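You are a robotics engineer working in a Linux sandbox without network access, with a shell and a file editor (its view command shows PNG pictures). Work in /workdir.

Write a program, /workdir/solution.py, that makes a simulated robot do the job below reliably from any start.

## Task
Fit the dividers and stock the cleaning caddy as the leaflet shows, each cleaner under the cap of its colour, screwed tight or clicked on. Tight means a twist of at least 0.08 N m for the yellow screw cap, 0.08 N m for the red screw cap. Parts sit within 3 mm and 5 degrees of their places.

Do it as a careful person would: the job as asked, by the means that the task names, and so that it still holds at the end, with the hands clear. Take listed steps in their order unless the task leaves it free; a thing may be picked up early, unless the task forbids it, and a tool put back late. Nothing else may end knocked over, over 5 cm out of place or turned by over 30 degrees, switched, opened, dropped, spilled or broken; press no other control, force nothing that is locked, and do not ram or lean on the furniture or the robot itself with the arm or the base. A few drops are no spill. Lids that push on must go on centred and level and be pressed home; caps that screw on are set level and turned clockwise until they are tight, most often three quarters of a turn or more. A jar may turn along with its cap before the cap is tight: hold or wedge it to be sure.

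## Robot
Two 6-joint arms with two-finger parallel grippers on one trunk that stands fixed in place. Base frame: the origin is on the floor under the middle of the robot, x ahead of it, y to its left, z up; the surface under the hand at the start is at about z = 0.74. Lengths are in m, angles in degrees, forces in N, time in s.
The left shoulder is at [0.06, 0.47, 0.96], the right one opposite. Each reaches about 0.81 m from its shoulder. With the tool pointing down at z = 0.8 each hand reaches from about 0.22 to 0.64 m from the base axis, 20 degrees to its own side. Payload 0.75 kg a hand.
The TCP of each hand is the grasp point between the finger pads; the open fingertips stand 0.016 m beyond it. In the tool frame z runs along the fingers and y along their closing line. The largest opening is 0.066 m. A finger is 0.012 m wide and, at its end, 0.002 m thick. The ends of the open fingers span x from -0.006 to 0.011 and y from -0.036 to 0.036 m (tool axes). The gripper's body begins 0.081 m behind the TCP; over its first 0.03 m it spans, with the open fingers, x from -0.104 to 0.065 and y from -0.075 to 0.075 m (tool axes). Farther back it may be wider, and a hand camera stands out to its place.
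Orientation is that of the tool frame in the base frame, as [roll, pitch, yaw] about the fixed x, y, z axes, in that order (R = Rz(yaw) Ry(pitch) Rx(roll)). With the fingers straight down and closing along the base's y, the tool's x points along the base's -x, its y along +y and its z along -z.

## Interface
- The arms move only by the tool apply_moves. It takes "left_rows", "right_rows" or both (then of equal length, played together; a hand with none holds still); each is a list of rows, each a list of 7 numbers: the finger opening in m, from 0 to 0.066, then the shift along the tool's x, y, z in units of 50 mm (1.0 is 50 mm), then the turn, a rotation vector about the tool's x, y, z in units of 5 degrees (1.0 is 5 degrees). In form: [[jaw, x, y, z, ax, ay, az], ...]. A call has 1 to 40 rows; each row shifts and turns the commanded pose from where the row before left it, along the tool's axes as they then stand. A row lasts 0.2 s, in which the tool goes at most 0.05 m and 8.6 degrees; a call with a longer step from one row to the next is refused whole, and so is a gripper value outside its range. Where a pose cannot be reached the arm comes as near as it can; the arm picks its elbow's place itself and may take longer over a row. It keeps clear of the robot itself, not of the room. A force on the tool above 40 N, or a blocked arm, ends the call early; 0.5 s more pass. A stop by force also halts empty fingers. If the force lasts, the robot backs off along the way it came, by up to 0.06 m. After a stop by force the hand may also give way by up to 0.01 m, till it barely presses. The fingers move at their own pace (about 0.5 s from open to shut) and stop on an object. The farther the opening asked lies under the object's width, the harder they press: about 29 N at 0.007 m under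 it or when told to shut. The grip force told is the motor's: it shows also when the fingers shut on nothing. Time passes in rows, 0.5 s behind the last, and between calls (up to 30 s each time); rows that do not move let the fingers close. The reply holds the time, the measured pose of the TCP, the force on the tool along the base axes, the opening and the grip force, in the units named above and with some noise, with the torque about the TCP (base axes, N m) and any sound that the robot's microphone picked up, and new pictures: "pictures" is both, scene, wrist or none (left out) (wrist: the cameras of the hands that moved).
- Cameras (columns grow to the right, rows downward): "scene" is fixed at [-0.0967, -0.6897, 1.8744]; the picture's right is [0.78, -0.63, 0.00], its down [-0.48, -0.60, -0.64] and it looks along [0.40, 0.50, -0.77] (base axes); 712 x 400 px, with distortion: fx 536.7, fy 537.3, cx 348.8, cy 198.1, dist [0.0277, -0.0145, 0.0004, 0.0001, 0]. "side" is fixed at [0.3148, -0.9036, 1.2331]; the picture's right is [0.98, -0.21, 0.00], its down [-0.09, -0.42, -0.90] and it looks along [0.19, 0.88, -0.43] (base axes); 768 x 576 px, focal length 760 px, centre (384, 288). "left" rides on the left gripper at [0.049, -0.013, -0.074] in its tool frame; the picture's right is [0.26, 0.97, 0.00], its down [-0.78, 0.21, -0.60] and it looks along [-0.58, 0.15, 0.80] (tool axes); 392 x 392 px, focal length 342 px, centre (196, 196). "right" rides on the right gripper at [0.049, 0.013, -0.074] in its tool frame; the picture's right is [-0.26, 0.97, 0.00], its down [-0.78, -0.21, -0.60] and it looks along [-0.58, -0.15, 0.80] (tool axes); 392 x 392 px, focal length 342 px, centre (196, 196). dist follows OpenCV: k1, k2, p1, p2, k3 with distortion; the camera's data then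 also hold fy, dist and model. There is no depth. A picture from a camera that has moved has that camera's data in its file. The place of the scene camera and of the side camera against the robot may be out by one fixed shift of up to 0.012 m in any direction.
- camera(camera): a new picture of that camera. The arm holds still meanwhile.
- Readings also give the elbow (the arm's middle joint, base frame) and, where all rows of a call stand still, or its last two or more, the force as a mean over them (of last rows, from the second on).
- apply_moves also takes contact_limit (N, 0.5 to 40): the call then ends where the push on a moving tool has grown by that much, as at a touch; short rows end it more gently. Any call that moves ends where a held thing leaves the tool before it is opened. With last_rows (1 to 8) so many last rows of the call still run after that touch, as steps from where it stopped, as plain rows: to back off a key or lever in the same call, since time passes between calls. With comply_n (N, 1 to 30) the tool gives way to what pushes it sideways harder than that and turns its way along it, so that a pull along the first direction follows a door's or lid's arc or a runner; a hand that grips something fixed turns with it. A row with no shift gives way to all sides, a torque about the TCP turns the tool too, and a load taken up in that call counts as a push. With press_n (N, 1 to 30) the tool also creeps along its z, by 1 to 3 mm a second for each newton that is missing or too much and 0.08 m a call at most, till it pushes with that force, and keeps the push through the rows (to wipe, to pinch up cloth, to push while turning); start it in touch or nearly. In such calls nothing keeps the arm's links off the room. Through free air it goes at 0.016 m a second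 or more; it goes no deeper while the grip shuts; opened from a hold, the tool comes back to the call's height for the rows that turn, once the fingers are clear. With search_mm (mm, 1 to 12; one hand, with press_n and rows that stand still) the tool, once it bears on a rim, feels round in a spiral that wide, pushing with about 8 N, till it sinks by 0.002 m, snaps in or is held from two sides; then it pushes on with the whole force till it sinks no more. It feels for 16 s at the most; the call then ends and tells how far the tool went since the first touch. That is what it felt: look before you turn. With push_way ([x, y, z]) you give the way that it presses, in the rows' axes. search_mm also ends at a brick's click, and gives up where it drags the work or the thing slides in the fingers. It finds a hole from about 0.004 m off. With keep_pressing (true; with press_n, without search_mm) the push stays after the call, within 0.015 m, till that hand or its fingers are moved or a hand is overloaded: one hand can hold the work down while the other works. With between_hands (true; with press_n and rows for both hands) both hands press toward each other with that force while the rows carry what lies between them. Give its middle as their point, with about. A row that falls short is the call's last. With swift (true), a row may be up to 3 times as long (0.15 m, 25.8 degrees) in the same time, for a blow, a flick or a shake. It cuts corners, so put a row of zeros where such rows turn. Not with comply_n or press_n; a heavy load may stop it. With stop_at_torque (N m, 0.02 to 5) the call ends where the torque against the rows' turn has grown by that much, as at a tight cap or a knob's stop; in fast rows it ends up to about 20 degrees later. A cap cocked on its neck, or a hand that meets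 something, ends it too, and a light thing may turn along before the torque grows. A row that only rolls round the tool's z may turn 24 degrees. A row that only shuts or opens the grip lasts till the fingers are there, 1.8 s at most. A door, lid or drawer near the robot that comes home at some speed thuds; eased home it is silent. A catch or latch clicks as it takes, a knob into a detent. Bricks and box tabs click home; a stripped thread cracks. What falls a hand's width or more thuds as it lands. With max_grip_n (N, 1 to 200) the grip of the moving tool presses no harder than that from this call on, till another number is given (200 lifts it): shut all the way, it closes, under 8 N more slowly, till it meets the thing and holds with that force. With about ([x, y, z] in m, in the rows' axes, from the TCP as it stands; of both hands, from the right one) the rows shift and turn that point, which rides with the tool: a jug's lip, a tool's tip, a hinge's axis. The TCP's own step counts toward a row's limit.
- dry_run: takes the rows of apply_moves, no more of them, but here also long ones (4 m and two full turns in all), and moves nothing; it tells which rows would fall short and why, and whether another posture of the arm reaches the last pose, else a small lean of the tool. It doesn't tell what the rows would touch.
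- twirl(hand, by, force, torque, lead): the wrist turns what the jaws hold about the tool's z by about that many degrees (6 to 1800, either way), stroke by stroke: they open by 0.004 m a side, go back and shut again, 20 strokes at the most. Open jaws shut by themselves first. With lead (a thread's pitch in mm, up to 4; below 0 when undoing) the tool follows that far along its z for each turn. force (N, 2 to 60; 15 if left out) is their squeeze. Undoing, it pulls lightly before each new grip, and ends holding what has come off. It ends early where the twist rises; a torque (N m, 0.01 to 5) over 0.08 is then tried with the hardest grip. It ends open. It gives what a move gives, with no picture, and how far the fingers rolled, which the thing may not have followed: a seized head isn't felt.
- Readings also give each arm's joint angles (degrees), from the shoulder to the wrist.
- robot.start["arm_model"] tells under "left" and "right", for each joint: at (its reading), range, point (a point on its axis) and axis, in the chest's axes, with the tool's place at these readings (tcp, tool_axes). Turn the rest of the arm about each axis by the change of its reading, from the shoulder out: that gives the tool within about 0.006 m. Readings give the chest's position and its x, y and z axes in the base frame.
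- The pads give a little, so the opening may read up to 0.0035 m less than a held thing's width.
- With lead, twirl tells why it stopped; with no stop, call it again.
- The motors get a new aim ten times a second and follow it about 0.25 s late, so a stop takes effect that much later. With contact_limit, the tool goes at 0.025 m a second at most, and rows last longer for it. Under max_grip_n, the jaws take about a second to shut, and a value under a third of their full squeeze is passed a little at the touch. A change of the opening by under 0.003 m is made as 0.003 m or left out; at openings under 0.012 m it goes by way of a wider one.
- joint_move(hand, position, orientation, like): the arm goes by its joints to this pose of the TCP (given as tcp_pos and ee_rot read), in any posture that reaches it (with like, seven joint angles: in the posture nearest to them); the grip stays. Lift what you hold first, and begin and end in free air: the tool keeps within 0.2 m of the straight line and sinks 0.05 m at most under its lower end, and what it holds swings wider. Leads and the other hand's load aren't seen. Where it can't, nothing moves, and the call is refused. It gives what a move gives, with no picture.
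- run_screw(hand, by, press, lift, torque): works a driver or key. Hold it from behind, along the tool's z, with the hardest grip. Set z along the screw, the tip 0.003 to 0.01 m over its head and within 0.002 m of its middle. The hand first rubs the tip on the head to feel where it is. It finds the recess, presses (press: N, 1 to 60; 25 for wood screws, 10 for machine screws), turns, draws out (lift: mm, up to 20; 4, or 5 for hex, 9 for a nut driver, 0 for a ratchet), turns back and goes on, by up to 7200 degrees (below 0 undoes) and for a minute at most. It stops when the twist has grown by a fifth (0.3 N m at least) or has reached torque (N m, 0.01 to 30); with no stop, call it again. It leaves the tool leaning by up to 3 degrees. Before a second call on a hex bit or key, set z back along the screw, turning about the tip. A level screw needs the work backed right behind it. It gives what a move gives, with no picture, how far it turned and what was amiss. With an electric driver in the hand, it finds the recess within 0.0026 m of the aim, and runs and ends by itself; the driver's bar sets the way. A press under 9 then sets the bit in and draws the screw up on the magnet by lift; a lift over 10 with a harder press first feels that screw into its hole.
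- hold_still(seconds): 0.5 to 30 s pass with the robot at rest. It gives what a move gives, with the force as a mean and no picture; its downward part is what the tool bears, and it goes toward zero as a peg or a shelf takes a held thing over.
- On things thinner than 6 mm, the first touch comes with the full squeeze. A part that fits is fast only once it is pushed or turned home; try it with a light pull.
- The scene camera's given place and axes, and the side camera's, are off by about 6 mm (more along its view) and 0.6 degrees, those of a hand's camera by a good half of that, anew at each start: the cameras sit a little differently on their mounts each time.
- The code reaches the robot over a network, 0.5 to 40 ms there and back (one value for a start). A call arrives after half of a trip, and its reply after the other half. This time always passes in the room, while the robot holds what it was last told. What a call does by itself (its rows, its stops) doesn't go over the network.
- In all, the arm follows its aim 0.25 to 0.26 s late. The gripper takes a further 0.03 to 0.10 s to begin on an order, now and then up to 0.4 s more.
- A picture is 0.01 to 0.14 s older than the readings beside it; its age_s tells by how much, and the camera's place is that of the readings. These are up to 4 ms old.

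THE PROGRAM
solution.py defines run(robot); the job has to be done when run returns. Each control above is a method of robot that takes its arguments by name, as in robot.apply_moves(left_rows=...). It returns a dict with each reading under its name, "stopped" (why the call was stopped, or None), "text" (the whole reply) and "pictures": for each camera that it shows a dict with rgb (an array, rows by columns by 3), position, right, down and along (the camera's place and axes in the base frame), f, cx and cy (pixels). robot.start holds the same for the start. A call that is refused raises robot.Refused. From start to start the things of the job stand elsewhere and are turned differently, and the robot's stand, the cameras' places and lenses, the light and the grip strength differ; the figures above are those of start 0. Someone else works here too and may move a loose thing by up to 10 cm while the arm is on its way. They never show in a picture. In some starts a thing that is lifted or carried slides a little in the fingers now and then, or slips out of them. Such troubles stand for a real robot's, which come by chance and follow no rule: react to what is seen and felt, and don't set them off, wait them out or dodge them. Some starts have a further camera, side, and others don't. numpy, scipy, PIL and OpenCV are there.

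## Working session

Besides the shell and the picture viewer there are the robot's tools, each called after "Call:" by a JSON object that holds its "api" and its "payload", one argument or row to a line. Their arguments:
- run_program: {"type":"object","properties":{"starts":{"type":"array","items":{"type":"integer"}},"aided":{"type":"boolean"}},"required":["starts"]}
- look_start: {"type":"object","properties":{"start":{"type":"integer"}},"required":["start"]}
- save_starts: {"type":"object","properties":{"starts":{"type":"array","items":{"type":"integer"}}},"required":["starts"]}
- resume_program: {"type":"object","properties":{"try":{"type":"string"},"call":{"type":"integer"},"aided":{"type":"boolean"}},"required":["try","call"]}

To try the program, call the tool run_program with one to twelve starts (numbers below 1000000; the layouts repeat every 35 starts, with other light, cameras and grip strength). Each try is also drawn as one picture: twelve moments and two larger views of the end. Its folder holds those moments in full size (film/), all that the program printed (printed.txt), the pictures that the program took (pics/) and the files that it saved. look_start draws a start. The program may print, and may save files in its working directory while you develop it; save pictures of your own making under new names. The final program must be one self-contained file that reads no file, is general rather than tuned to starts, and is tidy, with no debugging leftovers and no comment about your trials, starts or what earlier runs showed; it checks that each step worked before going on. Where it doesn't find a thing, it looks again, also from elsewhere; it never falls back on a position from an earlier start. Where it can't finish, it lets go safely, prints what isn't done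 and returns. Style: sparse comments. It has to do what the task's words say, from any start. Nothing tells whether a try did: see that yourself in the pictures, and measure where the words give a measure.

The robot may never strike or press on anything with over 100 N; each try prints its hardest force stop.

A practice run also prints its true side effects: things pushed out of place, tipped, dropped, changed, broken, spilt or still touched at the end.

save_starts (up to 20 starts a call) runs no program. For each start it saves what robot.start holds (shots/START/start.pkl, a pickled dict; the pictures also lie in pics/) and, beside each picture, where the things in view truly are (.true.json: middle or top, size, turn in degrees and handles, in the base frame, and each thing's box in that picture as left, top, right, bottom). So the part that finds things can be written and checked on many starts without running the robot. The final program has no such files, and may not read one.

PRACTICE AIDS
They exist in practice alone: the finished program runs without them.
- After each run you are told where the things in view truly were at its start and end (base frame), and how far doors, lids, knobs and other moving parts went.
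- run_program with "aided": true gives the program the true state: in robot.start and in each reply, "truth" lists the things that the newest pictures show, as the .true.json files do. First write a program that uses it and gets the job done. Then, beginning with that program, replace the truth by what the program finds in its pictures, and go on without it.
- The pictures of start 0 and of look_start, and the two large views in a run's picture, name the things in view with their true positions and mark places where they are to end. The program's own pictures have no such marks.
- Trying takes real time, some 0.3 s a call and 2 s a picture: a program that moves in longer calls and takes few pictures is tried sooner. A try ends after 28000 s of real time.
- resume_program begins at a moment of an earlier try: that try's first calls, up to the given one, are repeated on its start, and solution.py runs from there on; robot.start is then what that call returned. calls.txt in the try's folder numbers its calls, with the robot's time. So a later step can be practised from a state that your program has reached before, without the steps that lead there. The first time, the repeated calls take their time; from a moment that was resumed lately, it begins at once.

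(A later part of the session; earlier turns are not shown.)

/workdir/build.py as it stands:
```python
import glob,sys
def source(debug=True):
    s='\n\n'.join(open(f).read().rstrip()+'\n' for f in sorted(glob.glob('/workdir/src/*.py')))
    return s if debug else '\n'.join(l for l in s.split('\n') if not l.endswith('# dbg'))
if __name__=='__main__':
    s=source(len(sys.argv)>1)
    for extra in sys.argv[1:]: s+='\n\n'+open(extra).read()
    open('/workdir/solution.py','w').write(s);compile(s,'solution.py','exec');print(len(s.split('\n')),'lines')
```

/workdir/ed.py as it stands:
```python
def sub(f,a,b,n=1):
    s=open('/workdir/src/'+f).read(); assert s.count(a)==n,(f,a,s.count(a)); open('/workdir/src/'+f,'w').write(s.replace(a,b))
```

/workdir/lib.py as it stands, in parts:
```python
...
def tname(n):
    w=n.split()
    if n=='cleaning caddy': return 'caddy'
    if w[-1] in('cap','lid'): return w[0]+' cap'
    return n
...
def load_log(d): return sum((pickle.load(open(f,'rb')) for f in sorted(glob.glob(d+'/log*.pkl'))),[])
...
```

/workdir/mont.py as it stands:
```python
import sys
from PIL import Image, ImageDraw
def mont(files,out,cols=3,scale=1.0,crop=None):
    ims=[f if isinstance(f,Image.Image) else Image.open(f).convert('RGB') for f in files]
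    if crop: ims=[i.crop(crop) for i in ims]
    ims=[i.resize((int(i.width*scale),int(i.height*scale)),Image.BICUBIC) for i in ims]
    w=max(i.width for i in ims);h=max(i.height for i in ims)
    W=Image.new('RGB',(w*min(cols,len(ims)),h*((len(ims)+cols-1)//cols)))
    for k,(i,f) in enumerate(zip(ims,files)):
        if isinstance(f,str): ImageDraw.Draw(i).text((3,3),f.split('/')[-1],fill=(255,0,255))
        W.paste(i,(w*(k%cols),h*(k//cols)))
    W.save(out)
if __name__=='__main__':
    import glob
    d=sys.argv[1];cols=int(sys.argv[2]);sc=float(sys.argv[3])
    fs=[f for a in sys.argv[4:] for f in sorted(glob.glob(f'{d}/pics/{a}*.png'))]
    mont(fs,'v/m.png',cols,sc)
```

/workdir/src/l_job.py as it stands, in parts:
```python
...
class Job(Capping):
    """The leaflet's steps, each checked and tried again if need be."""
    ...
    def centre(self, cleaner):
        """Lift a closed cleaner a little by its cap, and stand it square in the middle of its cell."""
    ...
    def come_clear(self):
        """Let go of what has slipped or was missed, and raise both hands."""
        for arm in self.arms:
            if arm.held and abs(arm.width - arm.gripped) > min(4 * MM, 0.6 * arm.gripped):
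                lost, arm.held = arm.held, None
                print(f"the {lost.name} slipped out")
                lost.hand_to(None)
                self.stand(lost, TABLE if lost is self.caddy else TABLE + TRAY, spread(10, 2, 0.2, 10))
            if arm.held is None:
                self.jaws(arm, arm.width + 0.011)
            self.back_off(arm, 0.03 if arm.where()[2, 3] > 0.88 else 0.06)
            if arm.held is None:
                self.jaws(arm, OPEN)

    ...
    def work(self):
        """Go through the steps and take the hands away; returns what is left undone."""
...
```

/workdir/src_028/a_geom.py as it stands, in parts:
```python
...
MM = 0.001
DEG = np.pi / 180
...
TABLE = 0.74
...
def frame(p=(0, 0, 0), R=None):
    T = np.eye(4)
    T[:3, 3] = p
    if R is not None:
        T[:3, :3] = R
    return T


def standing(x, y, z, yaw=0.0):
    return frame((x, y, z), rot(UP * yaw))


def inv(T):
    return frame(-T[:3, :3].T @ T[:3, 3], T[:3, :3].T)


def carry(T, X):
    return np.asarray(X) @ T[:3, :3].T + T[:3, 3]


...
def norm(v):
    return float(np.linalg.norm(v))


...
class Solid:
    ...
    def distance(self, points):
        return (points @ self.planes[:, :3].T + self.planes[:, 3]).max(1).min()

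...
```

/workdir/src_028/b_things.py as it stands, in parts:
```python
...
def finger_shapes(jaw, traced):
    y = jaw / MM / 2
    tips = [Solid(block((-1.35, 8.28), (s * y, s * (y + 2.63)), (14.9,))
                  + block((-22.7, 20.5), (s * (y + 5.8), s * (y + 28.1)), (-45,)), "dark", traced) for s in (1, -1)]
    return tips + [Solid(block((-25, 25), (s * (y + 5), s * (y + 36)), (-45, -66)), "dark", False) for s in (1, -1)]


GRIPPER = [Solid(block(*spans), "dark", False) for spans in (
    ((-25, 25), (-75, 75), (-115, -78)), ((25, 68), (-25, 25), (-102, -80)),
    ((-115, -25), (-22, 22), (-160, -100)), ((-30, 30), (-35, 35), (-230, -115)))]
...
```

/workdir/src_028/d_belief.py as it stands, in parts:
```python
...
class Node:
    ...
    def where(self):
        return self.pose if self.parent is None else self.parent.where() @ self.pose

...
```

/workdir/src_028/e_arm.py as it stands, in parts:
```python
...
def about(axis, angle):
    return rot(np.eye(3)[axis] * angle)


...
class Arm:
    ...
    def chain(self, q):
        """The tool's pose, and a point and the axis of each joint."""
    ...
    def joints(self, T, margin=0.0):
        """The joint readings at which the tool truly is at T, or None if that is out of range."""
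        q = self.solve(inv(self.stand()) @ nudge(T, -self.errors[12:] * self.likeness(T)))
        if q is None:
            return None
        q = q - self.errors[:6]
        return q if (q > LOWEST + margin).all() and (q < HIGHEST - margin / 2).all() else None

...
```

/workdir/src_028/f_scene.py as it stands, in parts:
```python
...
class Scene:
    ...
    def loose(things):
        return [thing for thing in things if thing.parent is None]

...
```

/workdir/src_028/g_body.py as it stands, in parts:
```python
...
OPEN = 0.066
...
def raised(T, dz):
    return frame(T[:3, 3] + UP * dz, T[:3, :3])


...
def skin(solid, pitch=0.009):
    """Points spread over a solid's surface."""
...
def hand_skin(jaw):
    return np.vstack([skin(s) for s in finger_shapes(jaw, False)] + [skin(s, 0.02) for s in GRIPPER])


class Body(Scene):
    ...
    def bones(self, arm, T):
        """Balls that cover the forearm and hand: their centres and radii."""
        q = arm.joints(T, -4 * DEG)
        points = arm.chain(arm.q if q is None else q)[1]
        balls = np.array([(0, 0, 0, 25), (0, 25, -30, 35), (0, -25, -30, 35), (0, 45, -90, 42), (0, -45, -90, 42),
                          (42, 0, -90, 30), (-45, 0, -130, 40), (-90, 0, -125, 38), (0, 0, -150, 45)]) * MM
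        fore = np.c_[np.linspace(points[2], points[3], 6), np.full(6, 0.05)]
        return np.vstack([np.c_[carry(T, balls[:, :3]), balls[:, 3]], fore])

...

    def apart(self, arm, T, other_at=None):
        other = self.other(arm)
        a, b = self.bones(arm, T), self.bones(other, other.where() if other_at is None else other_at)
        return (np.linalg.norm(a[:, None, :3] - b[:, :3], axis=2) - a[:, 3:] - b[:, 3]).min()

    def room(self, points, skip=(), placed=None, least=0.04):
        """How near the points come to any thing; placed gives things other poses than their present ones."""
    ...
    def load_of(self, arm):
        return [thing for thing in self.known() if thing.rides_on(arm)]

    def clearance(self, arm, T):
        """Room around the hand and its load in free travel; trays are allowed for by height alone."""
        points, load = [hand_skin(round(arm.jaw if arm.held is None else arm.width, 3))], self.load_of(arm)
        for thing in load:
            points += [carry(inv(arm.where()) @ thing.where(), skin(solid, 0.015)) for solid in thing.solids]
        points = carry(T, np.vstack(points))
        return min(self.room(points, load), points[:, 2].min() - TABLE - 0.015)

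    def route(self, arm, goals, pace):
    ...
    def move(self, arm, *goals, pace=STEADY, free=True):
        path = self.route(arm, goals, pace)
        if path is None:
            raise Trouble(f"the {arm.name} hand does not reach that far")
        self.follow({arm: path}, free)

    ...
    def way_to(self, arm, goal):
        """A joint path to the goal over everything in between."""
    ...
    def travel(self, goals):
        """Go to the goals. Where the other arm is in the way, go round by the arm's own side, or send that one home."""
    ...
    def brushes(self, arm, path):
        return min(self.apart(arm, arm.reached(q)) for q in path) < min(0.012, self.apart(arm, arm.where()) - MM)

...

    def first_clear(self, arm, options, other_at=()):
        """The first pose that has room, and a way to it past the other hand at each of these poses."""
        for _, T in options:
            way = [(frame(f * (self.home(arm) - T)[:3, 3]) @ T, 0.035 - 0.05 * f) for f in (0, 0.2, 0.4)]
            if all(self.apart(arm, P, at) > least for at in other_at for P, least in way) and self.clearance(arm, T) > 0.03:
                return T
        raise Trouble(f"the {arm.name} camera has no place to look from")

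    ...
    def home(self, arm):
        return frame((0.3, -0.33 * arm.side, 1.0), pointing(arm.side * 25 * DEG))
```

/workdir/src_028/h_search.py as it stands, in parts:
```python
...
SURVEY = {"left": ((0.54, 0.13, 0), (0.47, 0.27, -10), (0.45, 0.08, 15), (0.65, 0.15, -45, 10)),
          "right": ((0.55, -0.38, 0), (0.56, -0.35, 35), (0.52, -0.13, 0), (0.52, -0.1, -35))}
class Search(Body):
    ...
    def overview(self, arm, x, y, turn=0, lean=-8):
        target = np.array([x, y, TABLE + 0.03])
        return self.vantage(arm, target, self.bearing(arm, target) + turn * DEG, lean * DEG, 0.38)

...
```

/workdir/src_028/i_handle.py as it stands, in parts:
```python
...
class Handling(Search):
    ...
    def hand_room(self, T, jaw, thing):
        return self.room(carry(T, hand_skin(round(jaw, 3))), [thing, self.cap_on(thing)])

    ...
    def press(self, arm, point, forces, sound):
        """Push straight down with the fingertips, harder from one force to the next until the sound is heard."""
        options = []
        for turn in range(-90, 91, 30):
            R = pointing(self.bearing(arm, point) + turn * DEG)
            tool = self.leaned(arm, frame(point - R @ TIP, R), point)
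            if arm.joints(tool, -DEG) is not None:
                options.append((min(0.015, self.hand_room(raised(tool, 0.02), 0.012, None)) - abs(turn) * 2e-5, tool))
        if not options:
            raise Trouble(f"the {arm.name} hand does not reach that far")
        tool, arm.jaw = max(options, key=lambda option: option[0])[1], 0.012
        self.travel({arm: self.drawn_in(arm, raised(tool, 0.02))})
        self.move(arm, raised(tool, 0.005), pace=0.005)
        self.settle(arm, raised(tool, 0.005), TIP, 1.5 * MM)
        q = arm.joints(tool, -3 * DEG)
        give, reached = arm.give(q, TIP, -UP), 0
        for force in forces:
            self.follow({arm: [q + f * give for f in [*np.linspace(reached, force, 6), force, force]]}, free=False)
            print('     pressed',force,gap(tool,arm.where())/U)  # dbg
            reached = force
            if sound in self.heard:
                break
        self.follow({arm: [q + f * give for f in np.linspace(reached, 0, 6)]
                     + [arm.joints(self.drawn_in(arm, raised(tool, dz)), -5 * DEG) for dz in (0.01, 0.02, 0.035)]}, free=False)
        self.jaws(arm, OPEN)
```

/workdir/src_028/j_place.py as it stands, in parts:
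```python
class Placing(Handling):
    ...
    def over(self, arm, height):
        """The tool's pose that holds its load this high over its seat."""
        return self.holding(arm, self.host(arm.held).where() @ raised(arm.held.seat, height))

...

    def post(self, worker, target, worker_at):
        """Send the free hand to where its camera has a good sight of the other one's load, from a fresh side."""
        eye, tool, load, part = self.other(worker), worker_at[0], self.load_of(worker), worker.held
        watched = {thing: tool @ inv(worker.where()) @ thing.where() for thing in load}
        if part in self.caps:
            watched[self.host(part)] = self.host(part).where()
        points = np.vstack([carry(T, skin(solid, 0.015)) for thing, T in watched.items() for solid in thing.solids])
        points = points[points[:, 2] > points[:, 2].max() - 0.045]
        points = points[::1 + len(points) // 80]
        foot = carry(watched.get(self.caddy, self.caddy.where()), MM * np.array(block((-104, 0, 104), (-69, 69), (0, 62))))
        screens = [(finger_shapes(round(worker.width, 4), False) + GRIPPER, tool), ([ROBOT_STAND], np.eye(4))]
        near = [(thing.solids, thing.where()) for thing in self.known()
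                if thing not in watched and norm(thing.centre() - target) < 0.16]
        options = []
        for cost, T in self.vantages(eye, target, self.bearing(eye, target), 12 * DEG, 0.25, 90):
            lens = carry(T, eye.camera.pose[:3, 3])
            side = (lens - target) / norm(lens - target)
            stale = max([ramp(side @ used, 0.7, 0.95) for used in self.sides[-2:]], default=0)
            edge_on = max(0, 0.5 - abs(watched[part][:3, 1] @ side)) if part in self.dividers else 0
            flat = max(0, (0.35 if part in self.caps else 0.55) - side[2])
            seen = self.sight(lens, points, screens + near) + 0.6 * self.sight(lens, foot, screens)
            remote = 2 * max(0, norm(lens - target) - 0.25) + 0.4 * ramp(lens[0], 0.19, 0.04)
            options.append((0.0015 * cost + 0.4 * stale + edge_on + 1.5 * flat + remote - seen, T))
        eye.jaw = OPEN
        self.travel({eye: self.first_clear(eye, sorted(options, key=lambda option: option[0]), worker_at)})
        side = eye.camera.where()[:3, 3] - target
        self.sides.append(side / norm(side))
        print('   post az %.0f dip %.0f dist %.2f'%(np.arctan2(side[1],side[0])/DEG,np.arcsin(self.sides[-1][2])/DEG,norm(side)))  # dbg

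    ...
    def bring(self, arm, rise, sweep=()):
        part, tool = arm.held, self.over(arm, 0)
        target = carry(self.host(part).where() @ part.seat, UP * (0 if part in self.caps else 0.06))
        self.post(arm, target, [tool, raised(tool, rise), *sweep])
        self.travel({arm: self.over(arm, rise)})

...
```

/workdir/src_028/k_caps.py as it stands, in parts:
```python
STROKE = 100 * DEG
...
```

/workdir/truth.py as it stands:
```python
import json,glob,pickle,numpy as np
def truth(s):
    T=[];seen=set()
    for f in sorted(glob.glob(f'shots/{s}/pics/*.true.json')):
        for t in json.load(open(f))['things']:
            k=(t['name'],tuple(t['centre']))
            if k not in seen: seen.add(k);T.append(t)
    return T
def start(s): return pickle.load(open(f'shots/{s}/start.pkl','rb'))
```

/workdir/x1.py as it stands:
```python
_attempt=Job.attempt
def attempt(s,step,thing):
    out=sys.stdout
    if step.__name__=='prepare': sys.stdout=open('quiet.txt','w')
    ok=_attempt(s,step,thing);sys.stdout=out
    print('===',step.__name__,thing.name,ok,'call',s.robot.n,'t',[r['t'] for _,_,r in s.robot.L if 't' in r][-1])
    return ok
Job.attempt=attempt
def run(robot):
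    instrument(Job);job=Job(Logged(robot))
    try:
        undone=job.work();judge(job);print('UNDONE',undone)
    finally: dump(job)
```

```bash
cd /workdir && cat ov.py; sed -n 53,66p runs/028*/printed.txt | cut -c1-200; ls runs/028*/film; python3 ov.py 028 3 1 35 43 44 54 56 58; python3 - <<'E'
from lib import *
L=load_log('runs/028_start43')
for n in (39,40,42):
    print(n,L[n][2]['text'][:900]);print(np.array(L[n][1]['left_rows']))
E
```

```text
import sys,glob
from mont import mont
d=glob.glob('runs/'+sys.argv[1]+'*')[0];cols=int(sys.argv[2]);sc=float(sys.argv[3])
fs=[]
for a in sys.argv[4:]:
    if '-' in a:
        lo,hi=map(int,a.split('-'));fs+=[f for f in sorted(glob.glob(d+'/ov/*.jpg')) if lo<=int(f.split('/')[-1][:3])<=hi]
    else: fs+=glob.glob(f'{d}/ov/{int(a):03d}*.jpg')
mont(fs,'v/m.png',cols,sc)
the long divider slipped out
[46] 64s 1  l [0.2983, 0.107, 0.8828] w0.0207 g0.0 F[1.5, -2.6, -1.2]  
[47] 66s 5  l [0.2928, 0.109, 0.9479] w0.0207 g0.0 F[-0.1, 0.3, -3.8]  
        miss [ -3.91   2.17   5.08   0.01  -0.74  -1.02] sag [ -0.55   0.51  -0.26   0.53  -0.30   0.55]
[48] 67s joint_move  l [0.2887, 0.1103, 0.9448] w0.0207 g0.1 F[1.0, -2.2, -0.4]  
[49] 68s 1  l [0.2874, 0.1105, 0.9434] w0.0657 g0.1 F[1.0, -2.3, 0.1]  
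[50] 69s 1  r [0.4095, -0.0464, 0.8924] w0.0659 g0.0 F[-2.2, -2.2, 0.5]  
[51] 70s 3  r [0.4081, -0.0467, 0.9242] w0.0659 g0.0 F[7.3, 4.7, -1.2]  
        miss [ -1.29   0.05   1.79  -0.04   0.35  -0.09] sag [ -0.07   0.53  -0.85   0.05   0.20   0.18]
[52] 71s joint_move  r [0.4065, -0.0482, 0.9226] w0.0659 g0.0 F[1.6, 1.6, 1.6]  
[53] 72s 1  r [0.4065, -0.0482, 0.9225] w0.0659 g0.0 F[1.9, 1.6, 0.7]  
[54] 74s 9  l [0.2899, 0.3281, 0.9988] w0.0657 g0.1 F[1.0, -0.6, -2.3]  
[55] 77s 12  r [0.204, -0.0771, 1.0145] w0.0659 g0.1 F[-1.5, -3.9, -1.6]  
   [56] right sees blue_cap:0.87 orange_cap:0.97 green_cap:0.96 red_cap:1.00 yellow_cap:0.70 short_divi:0.75 purple_cap:0.32 caddy:0.41 long_divid:0.05
00_0s.png
01_36s.png
02_69s.png
03_90s.png
04_117s.png
05_146s.png
06_199s.png
07_244s.png
08_308s.png
09_374s.png
10_496s.png
11_519s.png
39 t: 54.5
left_tcp_pos: [0.6607, 0.2445, 0.7995]
left_ee_rot: [167.5, 23.5, 87.5]
left_contact_force: [6.0, -2.0, 0.2]
left_mean force: [8.65, -1.93, -0.64]
left_wrist_torque: [0.12, 0.33, 0.15]
left_grip_width: 0.0029
left_grasp_force: 33.3
left_joint angles: [14.6, 60.4, 0.0, 44.8, 23.1, 58.9, -84.6]
left_elbow: [0.341, 0.397, 1.057]
right_tcp_pos: [0.3711, 0.0309, 0.8515]
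right_ee_rot: [177.5, 1.6, -92.0]
right_contact_force: [1.9, 3.8, -1.1]
right_mean force: [2.51, 3.53, -1.31]
right_wrist_torque: [0.07, -0.01, 0.01]
right_grip_width: 0.0659
right_grasp_force: 0.1
right_joint angles: [57.1, 60.0, 0.0, 31.4, 3.0, 88.5, -31.1]
right_elbow: [0.2169, -0.2271, 1.058]
left joints allow a turn about the tool's z of: [90.0, -260.0]
chest position: [-0.0001, 0.0001, 0.96]
chest axes: [[1.0, 0.0, 0.0], [0.0, 1.0, 0.0], [0.0, 0.0, 1.0]]
[[  0.00   0.00   0.00   0.00   0.00   0.00   0.00]]
40 t: 55.6
left_tcp_pos: [0.6603, 0.2426, 0.8395]
left_ee_rot: [167.3, 23.4, 86.8]
left_contact_force: [0.9, -0.4, -2.1]
left_wrist_torque: [-0.01, -0.06, 0.05]
left_grip_width: 0.0018
left_grasp_force: 33.3
left_joint angles: [14.8, 57.3, 0.0, 43.1, 22.0, 63.3, -83.0]
left_elbow: [0.3351, 0.3979, 1.0722]
right_tcp_pos: [0.3711, 0.0309, 0.8515]
right_ee_rot: [177.5, 1.6, -91.9]
right_contact_force: [2.2, 3.7, -1.1]
right_wrist_torque: [0.06, -0.01, -0.04]
right_grip_width: 0.0659
right_grasp_force: 0.1
right_joint angles: [57.1, 60.0, 0.0, 31.4, 3.0, 88.5, -31.1]
right_elbow: [0.2169, -0.2271, 1.058]
left joints allow a turn about the tool's z of: [90.0, -250.0]
chest position: [-0.0001, 0.0001, 0.96]
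chest axes: [[1.0, 0.0, 0.0], [0.0, 1.0, 0.0], [0.0, 0.0, 1.0]]
[[  0.00  -0.12   0.14  -0.36  -0.18   0.01  -0.20]
 [  0.00  -0.10   0.05  -0.24   0.00  -0.01   0.01]
 [  0.00  -0.10   0.05  -0.24   0.00  -0.01   0.01]]
42 t: 62.9
left_tcp_pos: [0.3281, 0.1262, 0.8833]
left_ee_rot: [-177.4, 22.8, 102.4]
left_contact_force: [9.9, 3.8, -1.0]
left_wrist_torque: [-0.04, 0.1, 1.4]
left_grip_width: 0.0095
left_grasp_force: 32.9
left_joint angles: [45.7, 13.1, 0.0, 111.7, 22.6, 39.1, -48.1]
left_elbow: [0.1478, 0.3799, 1.239]
right_tcp_pos: [0.4073, -0.0462, 0.8925]
right_ee_rot: [-179.4, 24.0, -26.6]
right_contact_force: [-6.8, -7.0, -0.2]
right_wrist_torque: [0.01, -0.06, -0.02]
right_grip_width: 0.0648
right_grasp_force: 0.2
right_joint angles: [42.6, 51.0, 0.0, 44.3, 22.6, 92.8, -111.2]
right_elbow: [0.2589, -0.287, 1.1031]
left joints allow a turn about the tool's z of: [120.0, -230.0]
chest position: [-0.0001, 0.0001, 0.96]
chest axes: [[1.0, 0.0, 0.0], [0.0, 1.0, 0.0], [0.0, 0.0, 1.0]]
[[  0.00  -0.19   0.07  -0.35   0.03  -0.01   0.09]
 [  0.00  -0.15   0.08  -0.36   0.01  -0.01   0.02]
 [  0.00  -0.17  -0.55   0.10   0.26  -0.01  -0.11]
 [  0.00  -0.17  -0.46  -0.01   0.14   0.02  -0.14]
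 [  0.00  -0.17  -0.46  -0.01   0.15   0.01  -0.07]
 [  0.00  -0.17  -0.46  -0.00   0.15   0.01  -0.07]
 [  0.00  -0.17  -0.45   0.00   0.15   0.01  -0.06]
 [  0.00  -0.16  -0.45   0.01   0.15   0.01  -0.06]
 [  0.00  -0.16  -0.45   0.01   0.16   0.01  -0.06]
 [  0.00  -0.16  -0.45   0.02   0.16   0.01  -0.06]
 [  0.00  -0.16  -0.45   0.02   0.16   0.01  -0.06]
 [  0.00  -0.16  -0.45   0.03   0.16   0.01  -0.06]
 [  0.00  -0.16  -0.45   0.03   0.16   0.01  -0.05]
 [  0.00  -0.15  -0.45   0.04   0.16   0.01  -0.05]
 [  0.00  -0.15  -0.45   0.05   0.16   0.02  -0.04]
 [  0.00  -0.14  -0.45   0.05   0.16   0.03  -0.03]
 [  0.00  -0.14  -0.45   0.06   0.15   0.03  -0.02]
 [  0.00  -0.15  -0.45   0.06   0.17   0.01  -0.05]]
```

View /workdir/v/m.png

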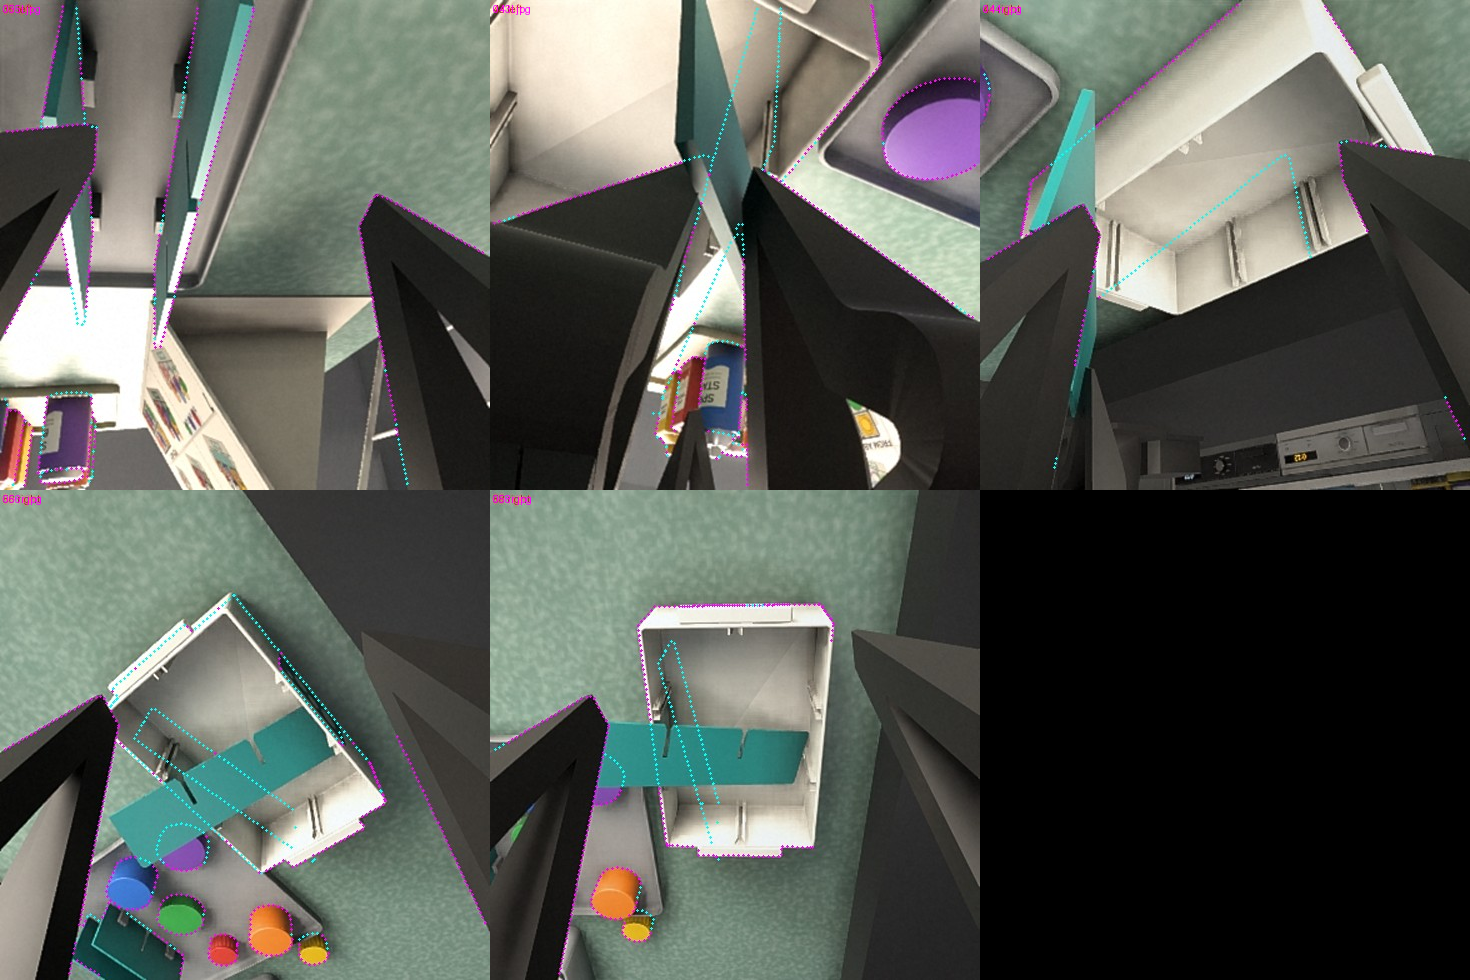

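```bash
cd /workdir && grep -h -B3 "slipped" runs/*/printed.txt | cut -c1-260; grep -ho " w[-0-9.e]* g[0-9.]*" runs/*/printed.txt | awk '{w=substr($1,2)+0; g=substr($2,2)+0; if (g>8 && w<0.004) print w}' | sort -n | uniq -c; cat t21.py
```

```text
trying again: stopped on the way: stopped in row 3 (left hand): the held thing left the tool; the commanded pose is now the measured one
      TRUE short divider [0.636, 0.173, 0.772] yaw=-91.0 tilt=1 foot_top_z=[0.744, 0.8]
      TRUE short divider [0.597, 0.168, 0.772] yaw=-91.0 tilt=0 foot_top_z=[0.744, 0.8]
the short divider 1 slipped out
--
   [44] right sees caddy:0.84 long_divid:0.01
trouble: the long divider is not seen where it should be
      TRUE long divider [0.367, 0.066, 0.855] yaw=-53.0 tilt=9 foot_top_z=[0.826, 0.884]
the long divider slipped out
      2 0
     47 0.0016
     38 0.0017
     28 0.0018
     68 0.0019
     64 0.002
      3 0.0022
      7 0.0023
     19 0.0024
     24 0.0025
      1 0.0026
     20 0.0027
     11 0.0028
      1 0.0029
      1 0.0031
      1 0.0037
# dry geometry: which posts are chosen for every step, with things at nominal places
from lib import *
import io,contextlib
L=pickle.load(open('runs/026_start27/log.pkl','rb'));job=Job(Replay(L))
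with contextlib.redirect_stdout(io.StringIO()): job.survey()
job.caddy.pose=BENCH.copy()
def follow(paths,free=True):
    for arm,path in paths.items():
        if norm(arm.reached(path[-1])[:3,3]-job.home(arm)[:3,3])<0.01: print('HOME',arm.name)
        arm.q=path[-1];arm.read=arm.chain(arm.q)[0]
job.follow=follow
def pick(arm,thing,grip,lift):
    arm.q=arm.joints(raised(thing.where()@grip.tool,lift),-5*DEG);arm.read=arm.chain(arm.q)[0]
    thing.parent=arm;thing.pose=inv(job.squared(thing,grip.tool,grip.point));arm.held=thing;arm.width=grip.width
job.pick=pick
for th in job.dividers+job.caps: th.pose[0,3]-=0.05
for th in job.cleaners: th.pose[0,3]-=0.05
for part in job.dividers+job.cleaners+[x for p in zip(job.caps,job.cleaners) for x in p]:
    arm=job.left if part.parent is job.caddy else job.hand_for(part);job.sides=[];t=time.time()
    rise=0.007 if part.parent is job.caddy else 0.03 if part in job.caps else 0.075
    job.take(arm,part,0.03,rise)
    for k in range(2): job.bring(arm,rise)
    if part in job.dividers: print('   lead in',job.route(arm,job.lead_in(part),0.004) is not None)
    arm.held=None;part.parent=job.host(part);part.pose=part.seat;arm.width=OPEN;print('   %.1fs'%(time.time()-t))
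```

```bash
cd /workdir && python3 - <<'E'
from ed import sub
sub('g_body.py','''        """Balls that cover the forearm and hand: their centres and radii."""
        q = arm.joints(T, -4 * DEG)
        points = arm.chain(arm.q if q is None else q)[1]
        balls = np.array([(0, 0, 0, 25), (0, 25, -30, 35), (0, -25, -30, 35), (0, 45, -90, 42), (0, -45, -90, 42),
                          (42, 0, -90, 30), (-45, 0, -130, 40), (-90, 0, -125, 38), (0, 0, -150, 45)]) * MM
        fore = np.c_[np.linspace(points[2], points[3], 6), np.full(6, 0.05)]
''','''        """Balls that cover the forearm, the hand and its load: their centres and radii."""
        q, y = arm.joints(T, -4 * DEG), max(arm.jaw, arm.width) / MM / 2
        points = arm.chain(arm.q if q is None else q)[1]
        balls = np.array([(3, y, 0, 19), (3, -y, 0, 19), (0, y + 17, -40, 28), (0, -y - 17, -40, 28), (0, 45, -90, 42),
                          (0, -45, -90, 42), (42, 0, -90, 30), (-45, 0, -130, 40), (-90, 0, -125, 38), (0, 0, -150, 45)]) * MM
        balls = np.vstack([balls, np.insert(self.load_skin(arm, 0.03), 3, 0.008, axis=1)])
        fore = np.c_[np.linspace(points[2], points[3], 6), np.full(6, 0.05)]
''')
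sub('g_body.py','''    def clearance(self, arm, T):
        """Room around the hand and its load in free travel; trays are allowed for by height alone."""
        points, load = [hand_skin(round(arm.jaw if arm.held is None else arm.width, 3))], self.load_of(arm)
        for thing in load:
            points += [carry(inv(arm.where()) @ thing.where(), skin(solid, 0.015)) for solid in thing.solids]
        points = carry(T, np.vstack(points))
        return min(self.room(points, load), points[:, 2].min() - TABLE - 0.015)
''','''    def load_skin(self, arm, pitch):
        poses = {thing: inv(arm.where()) @ thing.where() for thing in self.load_of(arm)}
        return np.vstack([np.zeros((0, 3))] + [carry(T, skin(solid, pitch)) for thing, T in poses.items() for solid in thing.solids])

    def clearance(self, arm, T):
        """Room around the hand and its load in free travel; trays are allowed for by height alone."""
        points = carry(T, np.vstack([hand_skin(round(arm.width if arm.held else arm.jaw, 3)), self.load_skin(arm, 0.015)]))
        return min(self.room(points, self.load_of(arm)), points[:, 2].min() - TABLE - 0.015)
''')
sub('g_body.py','''    def first_clear(self, arm, options, other_at=()):
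        """The first pose that has room, and a way to it past the other hand at each of these poses."""
        for _, T in options:
            way = [(frame(f * (self.home(arm) - T)[:3, 3]) @ T, 0.035 - 0.05 * f) for f in (0, 0.2, 0.4)]
            if all(self.apart(arm, P, at) > least for at in other_at for P, least in way) and self.clearance(arm, T) > 0.03:
                return T
''','''    def first_clear(self, arm, options, works=(), passes=()):
        """The first pose that has room, clear of where the other hand works and passes, and a way past the former."""
        works, passes = ([self.bones(self.other(arm), T) for T in poses] for poses in (works, passes))
        for _, T in options:
            way = [(frame(f * (self.home(arm) - T)[:3, 3]) @ T, balls, 0.03 - 0.04 * f) for f in (0, 0.2, 0.4) for balls in works]
            way += [(T, balls, 0.022) for balls in passes]
            if all(self.apart(arm, P, balls) > least for P, balls, least in way) and self.clearance(arm, T) > 0.03:
                return T
''')
sub('g_body.py','''    def apart(self, arm, T, other_at=None):
        other = self.other(arm)
        a, b = self.bones(arm, T), self.bones(other, other.where() if other_at is None else other_at)
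''','''    def apart(self, arm, T, balls=None):
        other = self.other(arm)
        a, b = self.bones(arm, T), self.bones(other, other.where()) if balls is None else balls
''')
sub('j_place.py','def post(self, worker, target, worker_at):','def post(self, worker, target, works, passes=()):')
sub('j_place.py','self.other(worker), worker_at[0], self','self.other(worker), works[0], self')
sub('j_place.py','key=lambda option: option[0]), worker_at)})','key=lambda option: option[0]), works, passes)})')
sub('j_place.py','''        self.post(arm, target, [tool, raised(tool, rise), *sweep])
''','''        self.post(arm, target, [tool, raised(tool, rise), *sweep], [*map(arm.reached, self.way_to(arm, self.over(arm, rise)))])
''')
sub('l_job.py','if arm.held and abs(arm.width - arm.gripped) > min(4 * MM, 0.6 * arm.gripped):','if arm.held and arm.width < max(arm.gripped - 5 * MM, 0.8 * MM):')
E
cat truth.py; cat > dry.py <<'E'
# python3 dry.py starts... : the whole job on perfect kinematics and sight; reports near misses
from lib import *
import io,contextlib,collections
class Fake:
    Refused=KeyError
class Dry(Job):
    def survey(s):
        T=TR.truth(s.n);T=list(T.values()) if isinstance(T,dict) else T;shorts=sorted([t for t in T if t['name'].startswith('short')],key=lambda t:-t['centre'][0])
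        for th in s.things:
            t=shorts[int(th.name[-1])-1] if th.name.startswith('short') else [t for t in T if tname(t['name'])==th.name][0]
            th.pose=standing(*t['centre'][:2],t['foot_top_z'][0],t['yaw']*DEG)
        s.label_known=True
        for k in range(4): s.travel({arm:s.overview(arm,*SURVEY[arm.name][k]) for arm in s.arms})
    def follow(s,paths,free=True):
        who=[f for f in (sys._getframe(k).f_code.co_name for k in (1,2,3))]
        n=max(map(len,paths.values()));s.rows+=n+3
        for k in range(n):
            for arm,path in paths.items(): arm.q=path[min(k,len(path)-1)];arm.read=arm.chain(arm.q)[0];arm.width=arm.width if arm.held else arm.jaw
            for arm in paths:
                o=s.other(arm);pts=carry(arm.where(),np.vstack([hand_skin(round(arm.width,3)),s.load_skin(arm,0.01)]));loc=carry(inv(o.where()),pts)
                d=min(x.distance(loc) for x in finger_shapes(round(o.width,3),False)+GRIPPER)
                if d<0.015: s.notes[(s.step,'ARM',arm.name,*who)]=min(round(d*1e3),s.notes.get((s.step,'ARM',arm.name,*who),99))
                if 'travel' in who or who[0]=='fetch_caddy':
                    d=s.room(pts,s.load_of(arm))
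                    if d<0.004 and 'centre' not in s.step: s.notes[(s.step,'THING',arm.name,*who)]=min(round(d*1e3),s.notes.get((s.step,'THING',arm.name,*who),99))
        for arm in paths:
            if norm(arm.where()[:3,3]-s.home(arm)[:3,3])<0.01 and who[1] in('bring','post'): s.notes[(s.step,'HOME',arm.name,*who)]=0
    def take_aim(s,arm): pass
    def shoot(s,arm): s.shots+=1
    def observe(s,arm,pic,things,focus):
        for t in s.things: t.doubted=False
        return {t:1 for t in s.things}
    def seek(s,arm,thing): s.travel({arm:s.overview(arm,*thing.centre()[:2])});s.observe(0,0,0,0)
    def slide_tray(s,shift):
        for t in s.loose(s.caps): t.pose=frame(shift)@t.pose
        Job.slide_tray(s,shift)
    def pick(s,arm,thing,grip,lift): s.w=grip.width;Job.pick(s,arm,thing,grip,lift)
    def jaws(s,arm,opening,**k): arm.jaw=min(opening,OPEN);arm.width=arm.jaw or s.w
    def press(s,*a): s.heard='snap';Job.press(s,*a)
    def call(s,control,**k):
        s.left.width=0.043;s.move(s.left,s.left.where()@frame(R=about(2,STROKE)));return {'stopped':'torque asked'}
    def attempt(s,step,thing): s.step=step.__name__+' '+thing.name;return Job.attempt(s,step,thing)
def tr(*a): pass
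for n in map(int,sys.argv[1:]):
    r=Fake();r.start=TR.start(n);job=Dry(r);job.n=n;job.notes={};job.rows=job.shots=0;t0=time.time();out=io.StringIO()
    with contextlib.redirect_stdout(out): undone=job.work()
    open(f'v/dry{n}.txt','w').write(out.getvalue())
    print(n,undone[:1],'rows',job.rows,'shots',job.shots,'%.0fs'%(time.time()-t0),[l for l in out.getvalue().split('\n') if 'trouble' in l][:3])
    for k,v in job.notes.items(): print('    ',*k,v)
E
OMP_NUM_THREADS=1 python3 dry.py 8
```

```text
import json,glob,pickle,numpy as np
def truth(s):
    T=[];seen=set()
    for f in sorted(glob.glob(f'shots/{s}/pics/*.true.json')):
        for t in json.load(open(f))['things']:
            k=(t['name'],tuple(t['centre']))
            if k not in seen: seen.add(k);T.append(t)
    return T
def start(s): return pickle.load(open(f'shots/{s}/start.pkl','rb'))Traceback (most recent call last):
  File "/workdir/dry.py", line 46, in <module>
    with contextlib.redirect_stdout(out): undone=job.work()
                                                 ~~~~~~~~^^
  File "/workdir/src/l_job.py", line 259, in work
    elif not self.attempt(step, thing):
             ~~~~~~~~~~~~^^^^^^^^^^^^^
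  File "/workdir/dry.py", line 42, in attempt
    def attempt(s,step,thing): s.step=step.__name__+' '+thing.name;return Job.attempt(s,step,thing)
                                                                          ~~~~~~~~~~~^^^^^^^^^^^^^^
  File "/workdir/src/l_job.py", line 211, in attempt
    step(thing)
    ~~~~^^^^^^^
  File "/workdir/src/k_caps.py", line 88, in screw_on
    self.set_on(cap)
    ~~~~~~~~~~~^^^^^
  File "/workdir/src/k_caps.py", line 37, in set_on
    print('   set on',off/U); tr(self,cap.paint)  # dbg
                              ^^
NameError: name 'tr' is not defined. Did you mean: 'TR'?
```

```bash
cd /workdir && sed -i 's/^def tr(\*a): pass/import lib;lib.tr=lambda *a:None/' dry.py && (OMP_NUM_THREADS=1 python3 dry.py 11 6 > v/d1.txt 2>&1 &) ; OMP_NUM_THREADS=1 python3 dry.py 8 0; sleep 10; cat v/d1.txt; cat v/dry8.txt | grep -E "grip|post" | head -50
```

```text
8 [] rows 2191 shots 164 32s []
     stock orange can ARM left follow travel post 13
     stock green shaker ARM left follow travel post 15
     stock purple shaker ARM left follow travel post 11
     click_on blue cap ARM left follow move press 14
     click_on purple cap ARM left follow travel press 14
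0 [] rows 2294 shots 169 34s []
     stock orange can ARM left follow travel post 13
     stock green shaker ARM left follow travel post 13
     stock purple shaker ARM left follow travel post 10
     click_on blue cap ARM left follow travel press 15
     click_on blue cap ARM left follow move press 14
     click_on blue cap ARM left follow press press 14
     click_on purple cap ARM left follow travel press 14
11 [] rows 2461 shots 171 34s []
     stock green shaker ARM left follow travel post 15
     stock purple shaker ARM left follow travel post 10
     click_on purple cap ARM left follow travel press 14
6 [] rows 2232 shots 164 32s []
     stock orange can ARM left follow travel post 13
     stock purple shaker ARM left follow travel post 10
     click_on blue cap ARM left follow travel press 12
     click_on blue cap ARM left follow move press 14
     click_on blue cap ARM left follow press press 12
   post az 130 dip 42 dist 0.25
grip long divider [-70.00   0.00  45.00] cost 38 [167.25  19.54  85.67]
   post az -128 dip 42 dist 0.29
grip short divider 1 [-18.00   0.00  45.00] cost 20 [173.62  19.89  87.82]
   post az -113 dip 32 dist 0.29
grip short divider 2 [-32.00   0.00  45.00] cost 4 [180.00   0.00  90.00]
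   post az -110 dip 32 dist 0.29
grip yellow bottle [  0.00   0.00  75.00] cost 38 [-180.00  20.00 -90.00]
   post az 92 dip 32 dist 0.32
   post az 137 dip 32 dist 0.29
grip blue can [  0.00   0.00  88.00] cost 2 [-180.00   0.00 -150.00]
   post az 44 dip 42 dist 0.37
   post az 177 dip 32 dist 0.29
grip orange can [  0.00   0.00  88.00] cost 7 [-180.00   0.00 -135.00]
   post az 54 dip 32 dist 0.37
   post az 115 dip 42 dist 0.33
grip green shaker [  0.00   0.00  76.00] cost 16 [-180.00  10.00 -150.00]
   post az 39 dip 32 dist 0.32
   post az 84 dip 32 dist 0.29
grip purple shaker [  0.00   0.00  76.00] cost 5 [-180.00   0.00 -135.00]
   post az 80 dip 32 dist 0.33
   post az 35 dip 32 dist 0.37
grip red bottle [  0.00   0.00  80.00] cost 7 [180.00   0.00 180.00]
   post az 122 dip 32 dist 0.29
   post az 49 dip 42 dist 0.32
grip yellow cap [  0.00   0.00  13.30] cost 2 [180.00   0.00 150.00]
   post az -156 dip 32 dist 0.29
grip blue cap [  0.00   0.00  22.26] cost 6 [180.00   5.00 135.00]
   post az -68 dip 22 dist 0.29
grip orange cap [  0.00   0.00  22.26] cost 0 [180.00   0.00 150.00]
   post az -117 dip 22 dist 0.25
grip green cap [  0.00   0.00  12.00] cost 1 [180.00   0.00 150.00]
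   post az -62 dip 42 dist 0.33
grip purple cap [  0.00   0.00  12.00] cost 0 [180.00   0.00 135.00]
   post az -107 dip 22 dist 0.29
grip red cap [  0.00   0.00  13.30] cost 1 [180.00   0.00 150.00]
   post az -110 dip 22 dist 0.25
```

```bash
cd /workdir && python3 - <<'E'
from ed import sub
sub('g_body.py','< min(0.012, self.apart(arm, arm.where()) - MM)','< min(0.018, self.apart(arm, arm.where()) - MM)')
sub('g_body.py','balls, 0.03 - 0.04 * f) for f','balls, 0.032 - 0.03 * f) for f')
sub('g_body.py','way += [(T, balls, 0.022)','way += [(T, balls, 0.026)')
sub('i_handle.py','''                options.append((min(0.015, self.hand_room(raised(tool, 0.02), 0.012, None)) - abs(turn) * 2e-5, tool))''',
'''                room = min(0.015, self.hand_room(raised(tool, 0.02), 0.012, None), self.apart(arm, tool) / 2)
                options.append((room - abs(turn) * 2e-5, tool))''')
E
(OMP_NUM_THREADS=1 python3 dry.py $(seq 0 2 34) > v/d1.txt 2>&1 &) ; OMP_NUM_THREADS=1 timeout 570 python3 dry.py $(seq 1 2 27) > v/d2.txt 2>&1; cat v/d1.txt v/d2.txt
```

```text
1 [] rows 2306 shots 169 33s []
     stock purple shaker ARM left follow travel post 10
     click_on purple cap ARM left follow travel press 14
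3 [] rows 2299 shots 169 35s []
     stock purple shaker ARM left follow travel post 10
     click_on purple cap ARM left follow travel press 14
5 [] rows 2257 shots 164 40s []
     stock purple shaker ARM left follow travel post 10
     click_on purple cap ARM left follow travel press 14
7 [] rows 2201 shots 164 43s []
     stock purple shaker ARM left follow travel post 11
     click_on purple cap ARM left follow travel press 14
9 [] rows 2309 shots 169 36s []
     stock purple shaker ARM left follow travel post 10
11 [] rows 2461 shots 171 36s []
     stock purple shaker ARM left follow travel post 10
     click_on purple cap ARM left follow travel press 14
13 [] rows 2287 shots 164 37s []
     stock purple shaker ARM left follow travel post 10
     click_on purple cap ARM left follow travel press 14
15 [] rows 2255 shots 164 35s []
     stock purple shaker ARM left follow travel post 10
17 [] rows 2276 shots 164 42s []
     stock purple shaker ARM left follow travel post 11
     click_on purple cap ARM left follow travel press 14
19 [] rows 2223 shots 164 38s []
     stock purple shaker ARM left follow travel post 10
21 [] rows 2269 shots 164 40s []
     stock purple shaker ARM left follow travel post 10
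23 [] rows 2263 shots 164 39s []
     stock purple shaker ARM left follow travel post 10
25 [] rows 2429 shots 166 39s []
     stock purple shaker ARM left follow travel post 10
27 [] rows 2404 shots 166 36s []
     stock purple shaker ARM left follow travel post 10
     click_on purple cap ARM left follow travel press 14
```

```bash
cd /workdir && sleep 100; grep -v "post 1[01]$\|press 1[345]$" v/d1.txt; python3 build.py devrun.py x1.py && cp -r src src_029
```

```text
2113 lines
```

Call:
{"api": "run_program", "payload": {
  "starts": [43],
  "aided": true
}}

```text
start 43: the program ran to its end; ended at 1336 s after 870 calls; force stops 1, the hardest at 40 N; side effects: none; picture: runs/029_start43/film.png
truly, at the start (base frame, m): cleaning caddy middle [0.505, -0.108, 0.771], turned -140.0 degrees; long divider middle [0.668, 0.17, 0.772], turned -90.0 degrees; short divider middle [0.628, 0.17, 0.772], turned -90.0 degrees; short divider middle [0.588, 0.17, 0.772], turned -90.0 degrees; yellow bottle middle [0.492, -0.455, 0.8], turned -90.0 degrees; blue can middle [0.492, -0.295, 0.807], turned -90.0 degrees; orange can middle [0.588, -0.375, 0.807], turned -90.0 degrees; green shaker middle [0.588, -0.455, 0.792], turned -90.0 degrees; purple shaker middle [0.588, -0.295, 0.792], turned -90.0 degrees; red bottle middle [0.492, -0.375, 0.8], turned -90.0 degrees; yellow screw cap middle [0.434, 0.318, 0.749], turned 131.0 degrees; blue spray cap middle [0.526, 0.092, 0.76], turned -90.0 degrees; orange spray cap middle [0.448, 0.248, 0.76], turned -90.0 degrees; green shaker lid middle [0.526, 0.17, 0.751], turned -90.0 degrees; purple shaker lid middle [0.448, 0.092, 0.751], turned -90.0 degrees; red screw cap middle [0.526, 0.248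, 0.753], turned -90.0 degrees
truly, at the end (base frame, m): cleaning caddy middle [0.303, 0.037, 0.771], turned -91.0 degrees; long divider middle [0.303, 0.037, 0.772], turned -91.0 degrees; short divider middle [0.302, 0.003, 0.772], turned 179.0 degrees; short divider middle [0.304, 0.071, 0.772], turned 179.0 degrees; yellow bottle middle [0.338, 0.107, 0.8], turned -92.0 degrees; blue can middle [0.337, 0.038, 0.807], turned -93.0 degrees; orange can middle [0.336, -0.032, 0.807], turned -95.0 degrees; green shaker middle [0.27, 0.107, 0.792], turned -92.0 degrees; purple shaker middle [0.269, 0.037, 0.792], turned -92.0 degrees; red bottle middle [0.268, -0.032, 0.8], turned -91.0 degrees; yellow screw cap middle [0.338, 0.107, 0.852], turned 173.0 degrees; blue spray cap middle [0.337, 0.038, 0.86], turned -92.0 degrees; orange spray cap middle [0.336, -0.032, 0.86], turned -92.0 degrees; green shaker lid middle [0.27, 0.107, 0.838], turned -91.0 degrees; purple shaker lid middle [0.269, 0.037, 0.838], turned -91.0 degrees; red screw cap middle [0.268, -0.032, 0.852], turned -51.0 degrees
9  l [0.2738, 0.1497, 0.9815] w0.0657 g0.0 F[2.8, -4.1, 0.8]  
   [860] left sees yellow_cap:0.94 green_cap:1.00 blue_cap:0.69 purple_cap:0.86 red_cap:0.65 yellow_bot:0.81 red_bottle:0.88 caddy:0.83 blue_can:0.83 orange_cap:0.53
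[861] 1328s 10  l [0.2994, 0.3271, 1.004] w0.0657 g0.1 F[3.3, -1.9, 1.6]  
[862] 1330s 7  r [0.2867, -0.0742, 0.979] w0.0658 g0.0 F[-2.4, -4.2, -0.3]  
   [863] right sees orange_cap:0.92 blue_cap:0.98 purple_cap:0.94 yellow_cap:0.94 green_cap:1.00 red_bottle:0.94 yellow_bot:0.64 caddy:0.79 blue_can:0.60 long_divid:0.87 orange_can:0.32
[864] 1333s 9  r [0.2241, -0.0083, 0.978] w0.0658 g0.1 F[-0.8, -4.8, -1.2]  
   [865] right sees purple_cap:0.91 orange_cap:0.81 blue_cap:0.97 yellow_cap:0.95 red_bottle:0.78 caddy:0.60
   END off yellow bottle [ -0.53   1.63   0.28  -0.12  -0.07  -0.75]
   END off blue can [ -0.32   1.93  -0.01  -0.08  -0.17  -0.00]
   END off orange can [  0.82   1.57   0.23  -0.06  -0.16  -0.00]
   END off green shaker [ -0.12   0.00  -0.11  -0.16  -0.07  -0.00]
   END off purple shaker [  0.64  -0.22   0.02  -0.03  -0.05  -0.00]
   END off red bottle [  1.48   0.43   0.76  -0.16  -0.03  -0.26]
=== inspect caddy True call 865 t 1332.8
[866] 1334s 1  l [0.3001, 0.3255, 1.0023] w0.0657 g0.1 F[-2.7, 1.1, -1.7]  
[867] 1336s 9  r [0.2947, -0.3354, 1.0027] w0.0658 g0.1 F[2.3, 1.8, 0.3]  
JUDGE caddy [0.303, 0.037, 0.771] -91.0 est [  0.30   0.04   0.77] -91.019461433825
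JUDGE  long divider       [  0.00   0.00  32.00] yaw 0 tilt 0 foot 4
JUDGE  short divider      [ 34.01  -0.41  32.00] yaw -90 tilt 0 foot 4
JUDGE  short divider      [-34.01   0.41  32.00] yaw -90 tilt 0 foot 4
JUDGE  yellow bottle      [-70.60  33.77  60.00] yaw -1 tilt 0 foot 4
JUDGE  blue can           [ -1.59  33.98  67.00] yaw -2 tilt 0 foot 4
JUDGE  orange can         [ 68.41  34.20  67.00] yaw -4 tilt 0 foot 4
JUDGE  green shaker       [-69.41 -34.22  52.00] yaw -1 tilt 0 foot 4
JUDGE  purple shaker      [  0.59 -33.99  52.00] yaw -1 tilt 0 foot 4
JUDGE  red bottle         [ 69.60 -33.79  60.00] yaw 0 tilt 0 foot 4
JUDGE  yellow screw cap   [-70.60  33.77 112.00] yaw -96 tilt 0 foot 102
JUDGE  blue spray cap     [ -1.59  33.98 120.00] yaw -1 tilt 0 foot 104
JUDGE  orange spray cap   [ 68.41  34.20 120.00] yaw -1 tilt 0 foot 104
JUDGE  green shaker lid   [-69.41 -34.22  98.00] yaw 0 tilt 0 foot 90
JUDGE  purple shaker lid  [  0.59 -33.99  98.00] yaw 0 tilt 0 foot 90
JUDGE  red screw cap      [ 69.60 -33.79 112.00] yaw 40 tilt 0 foot 102
UNDONE []
```

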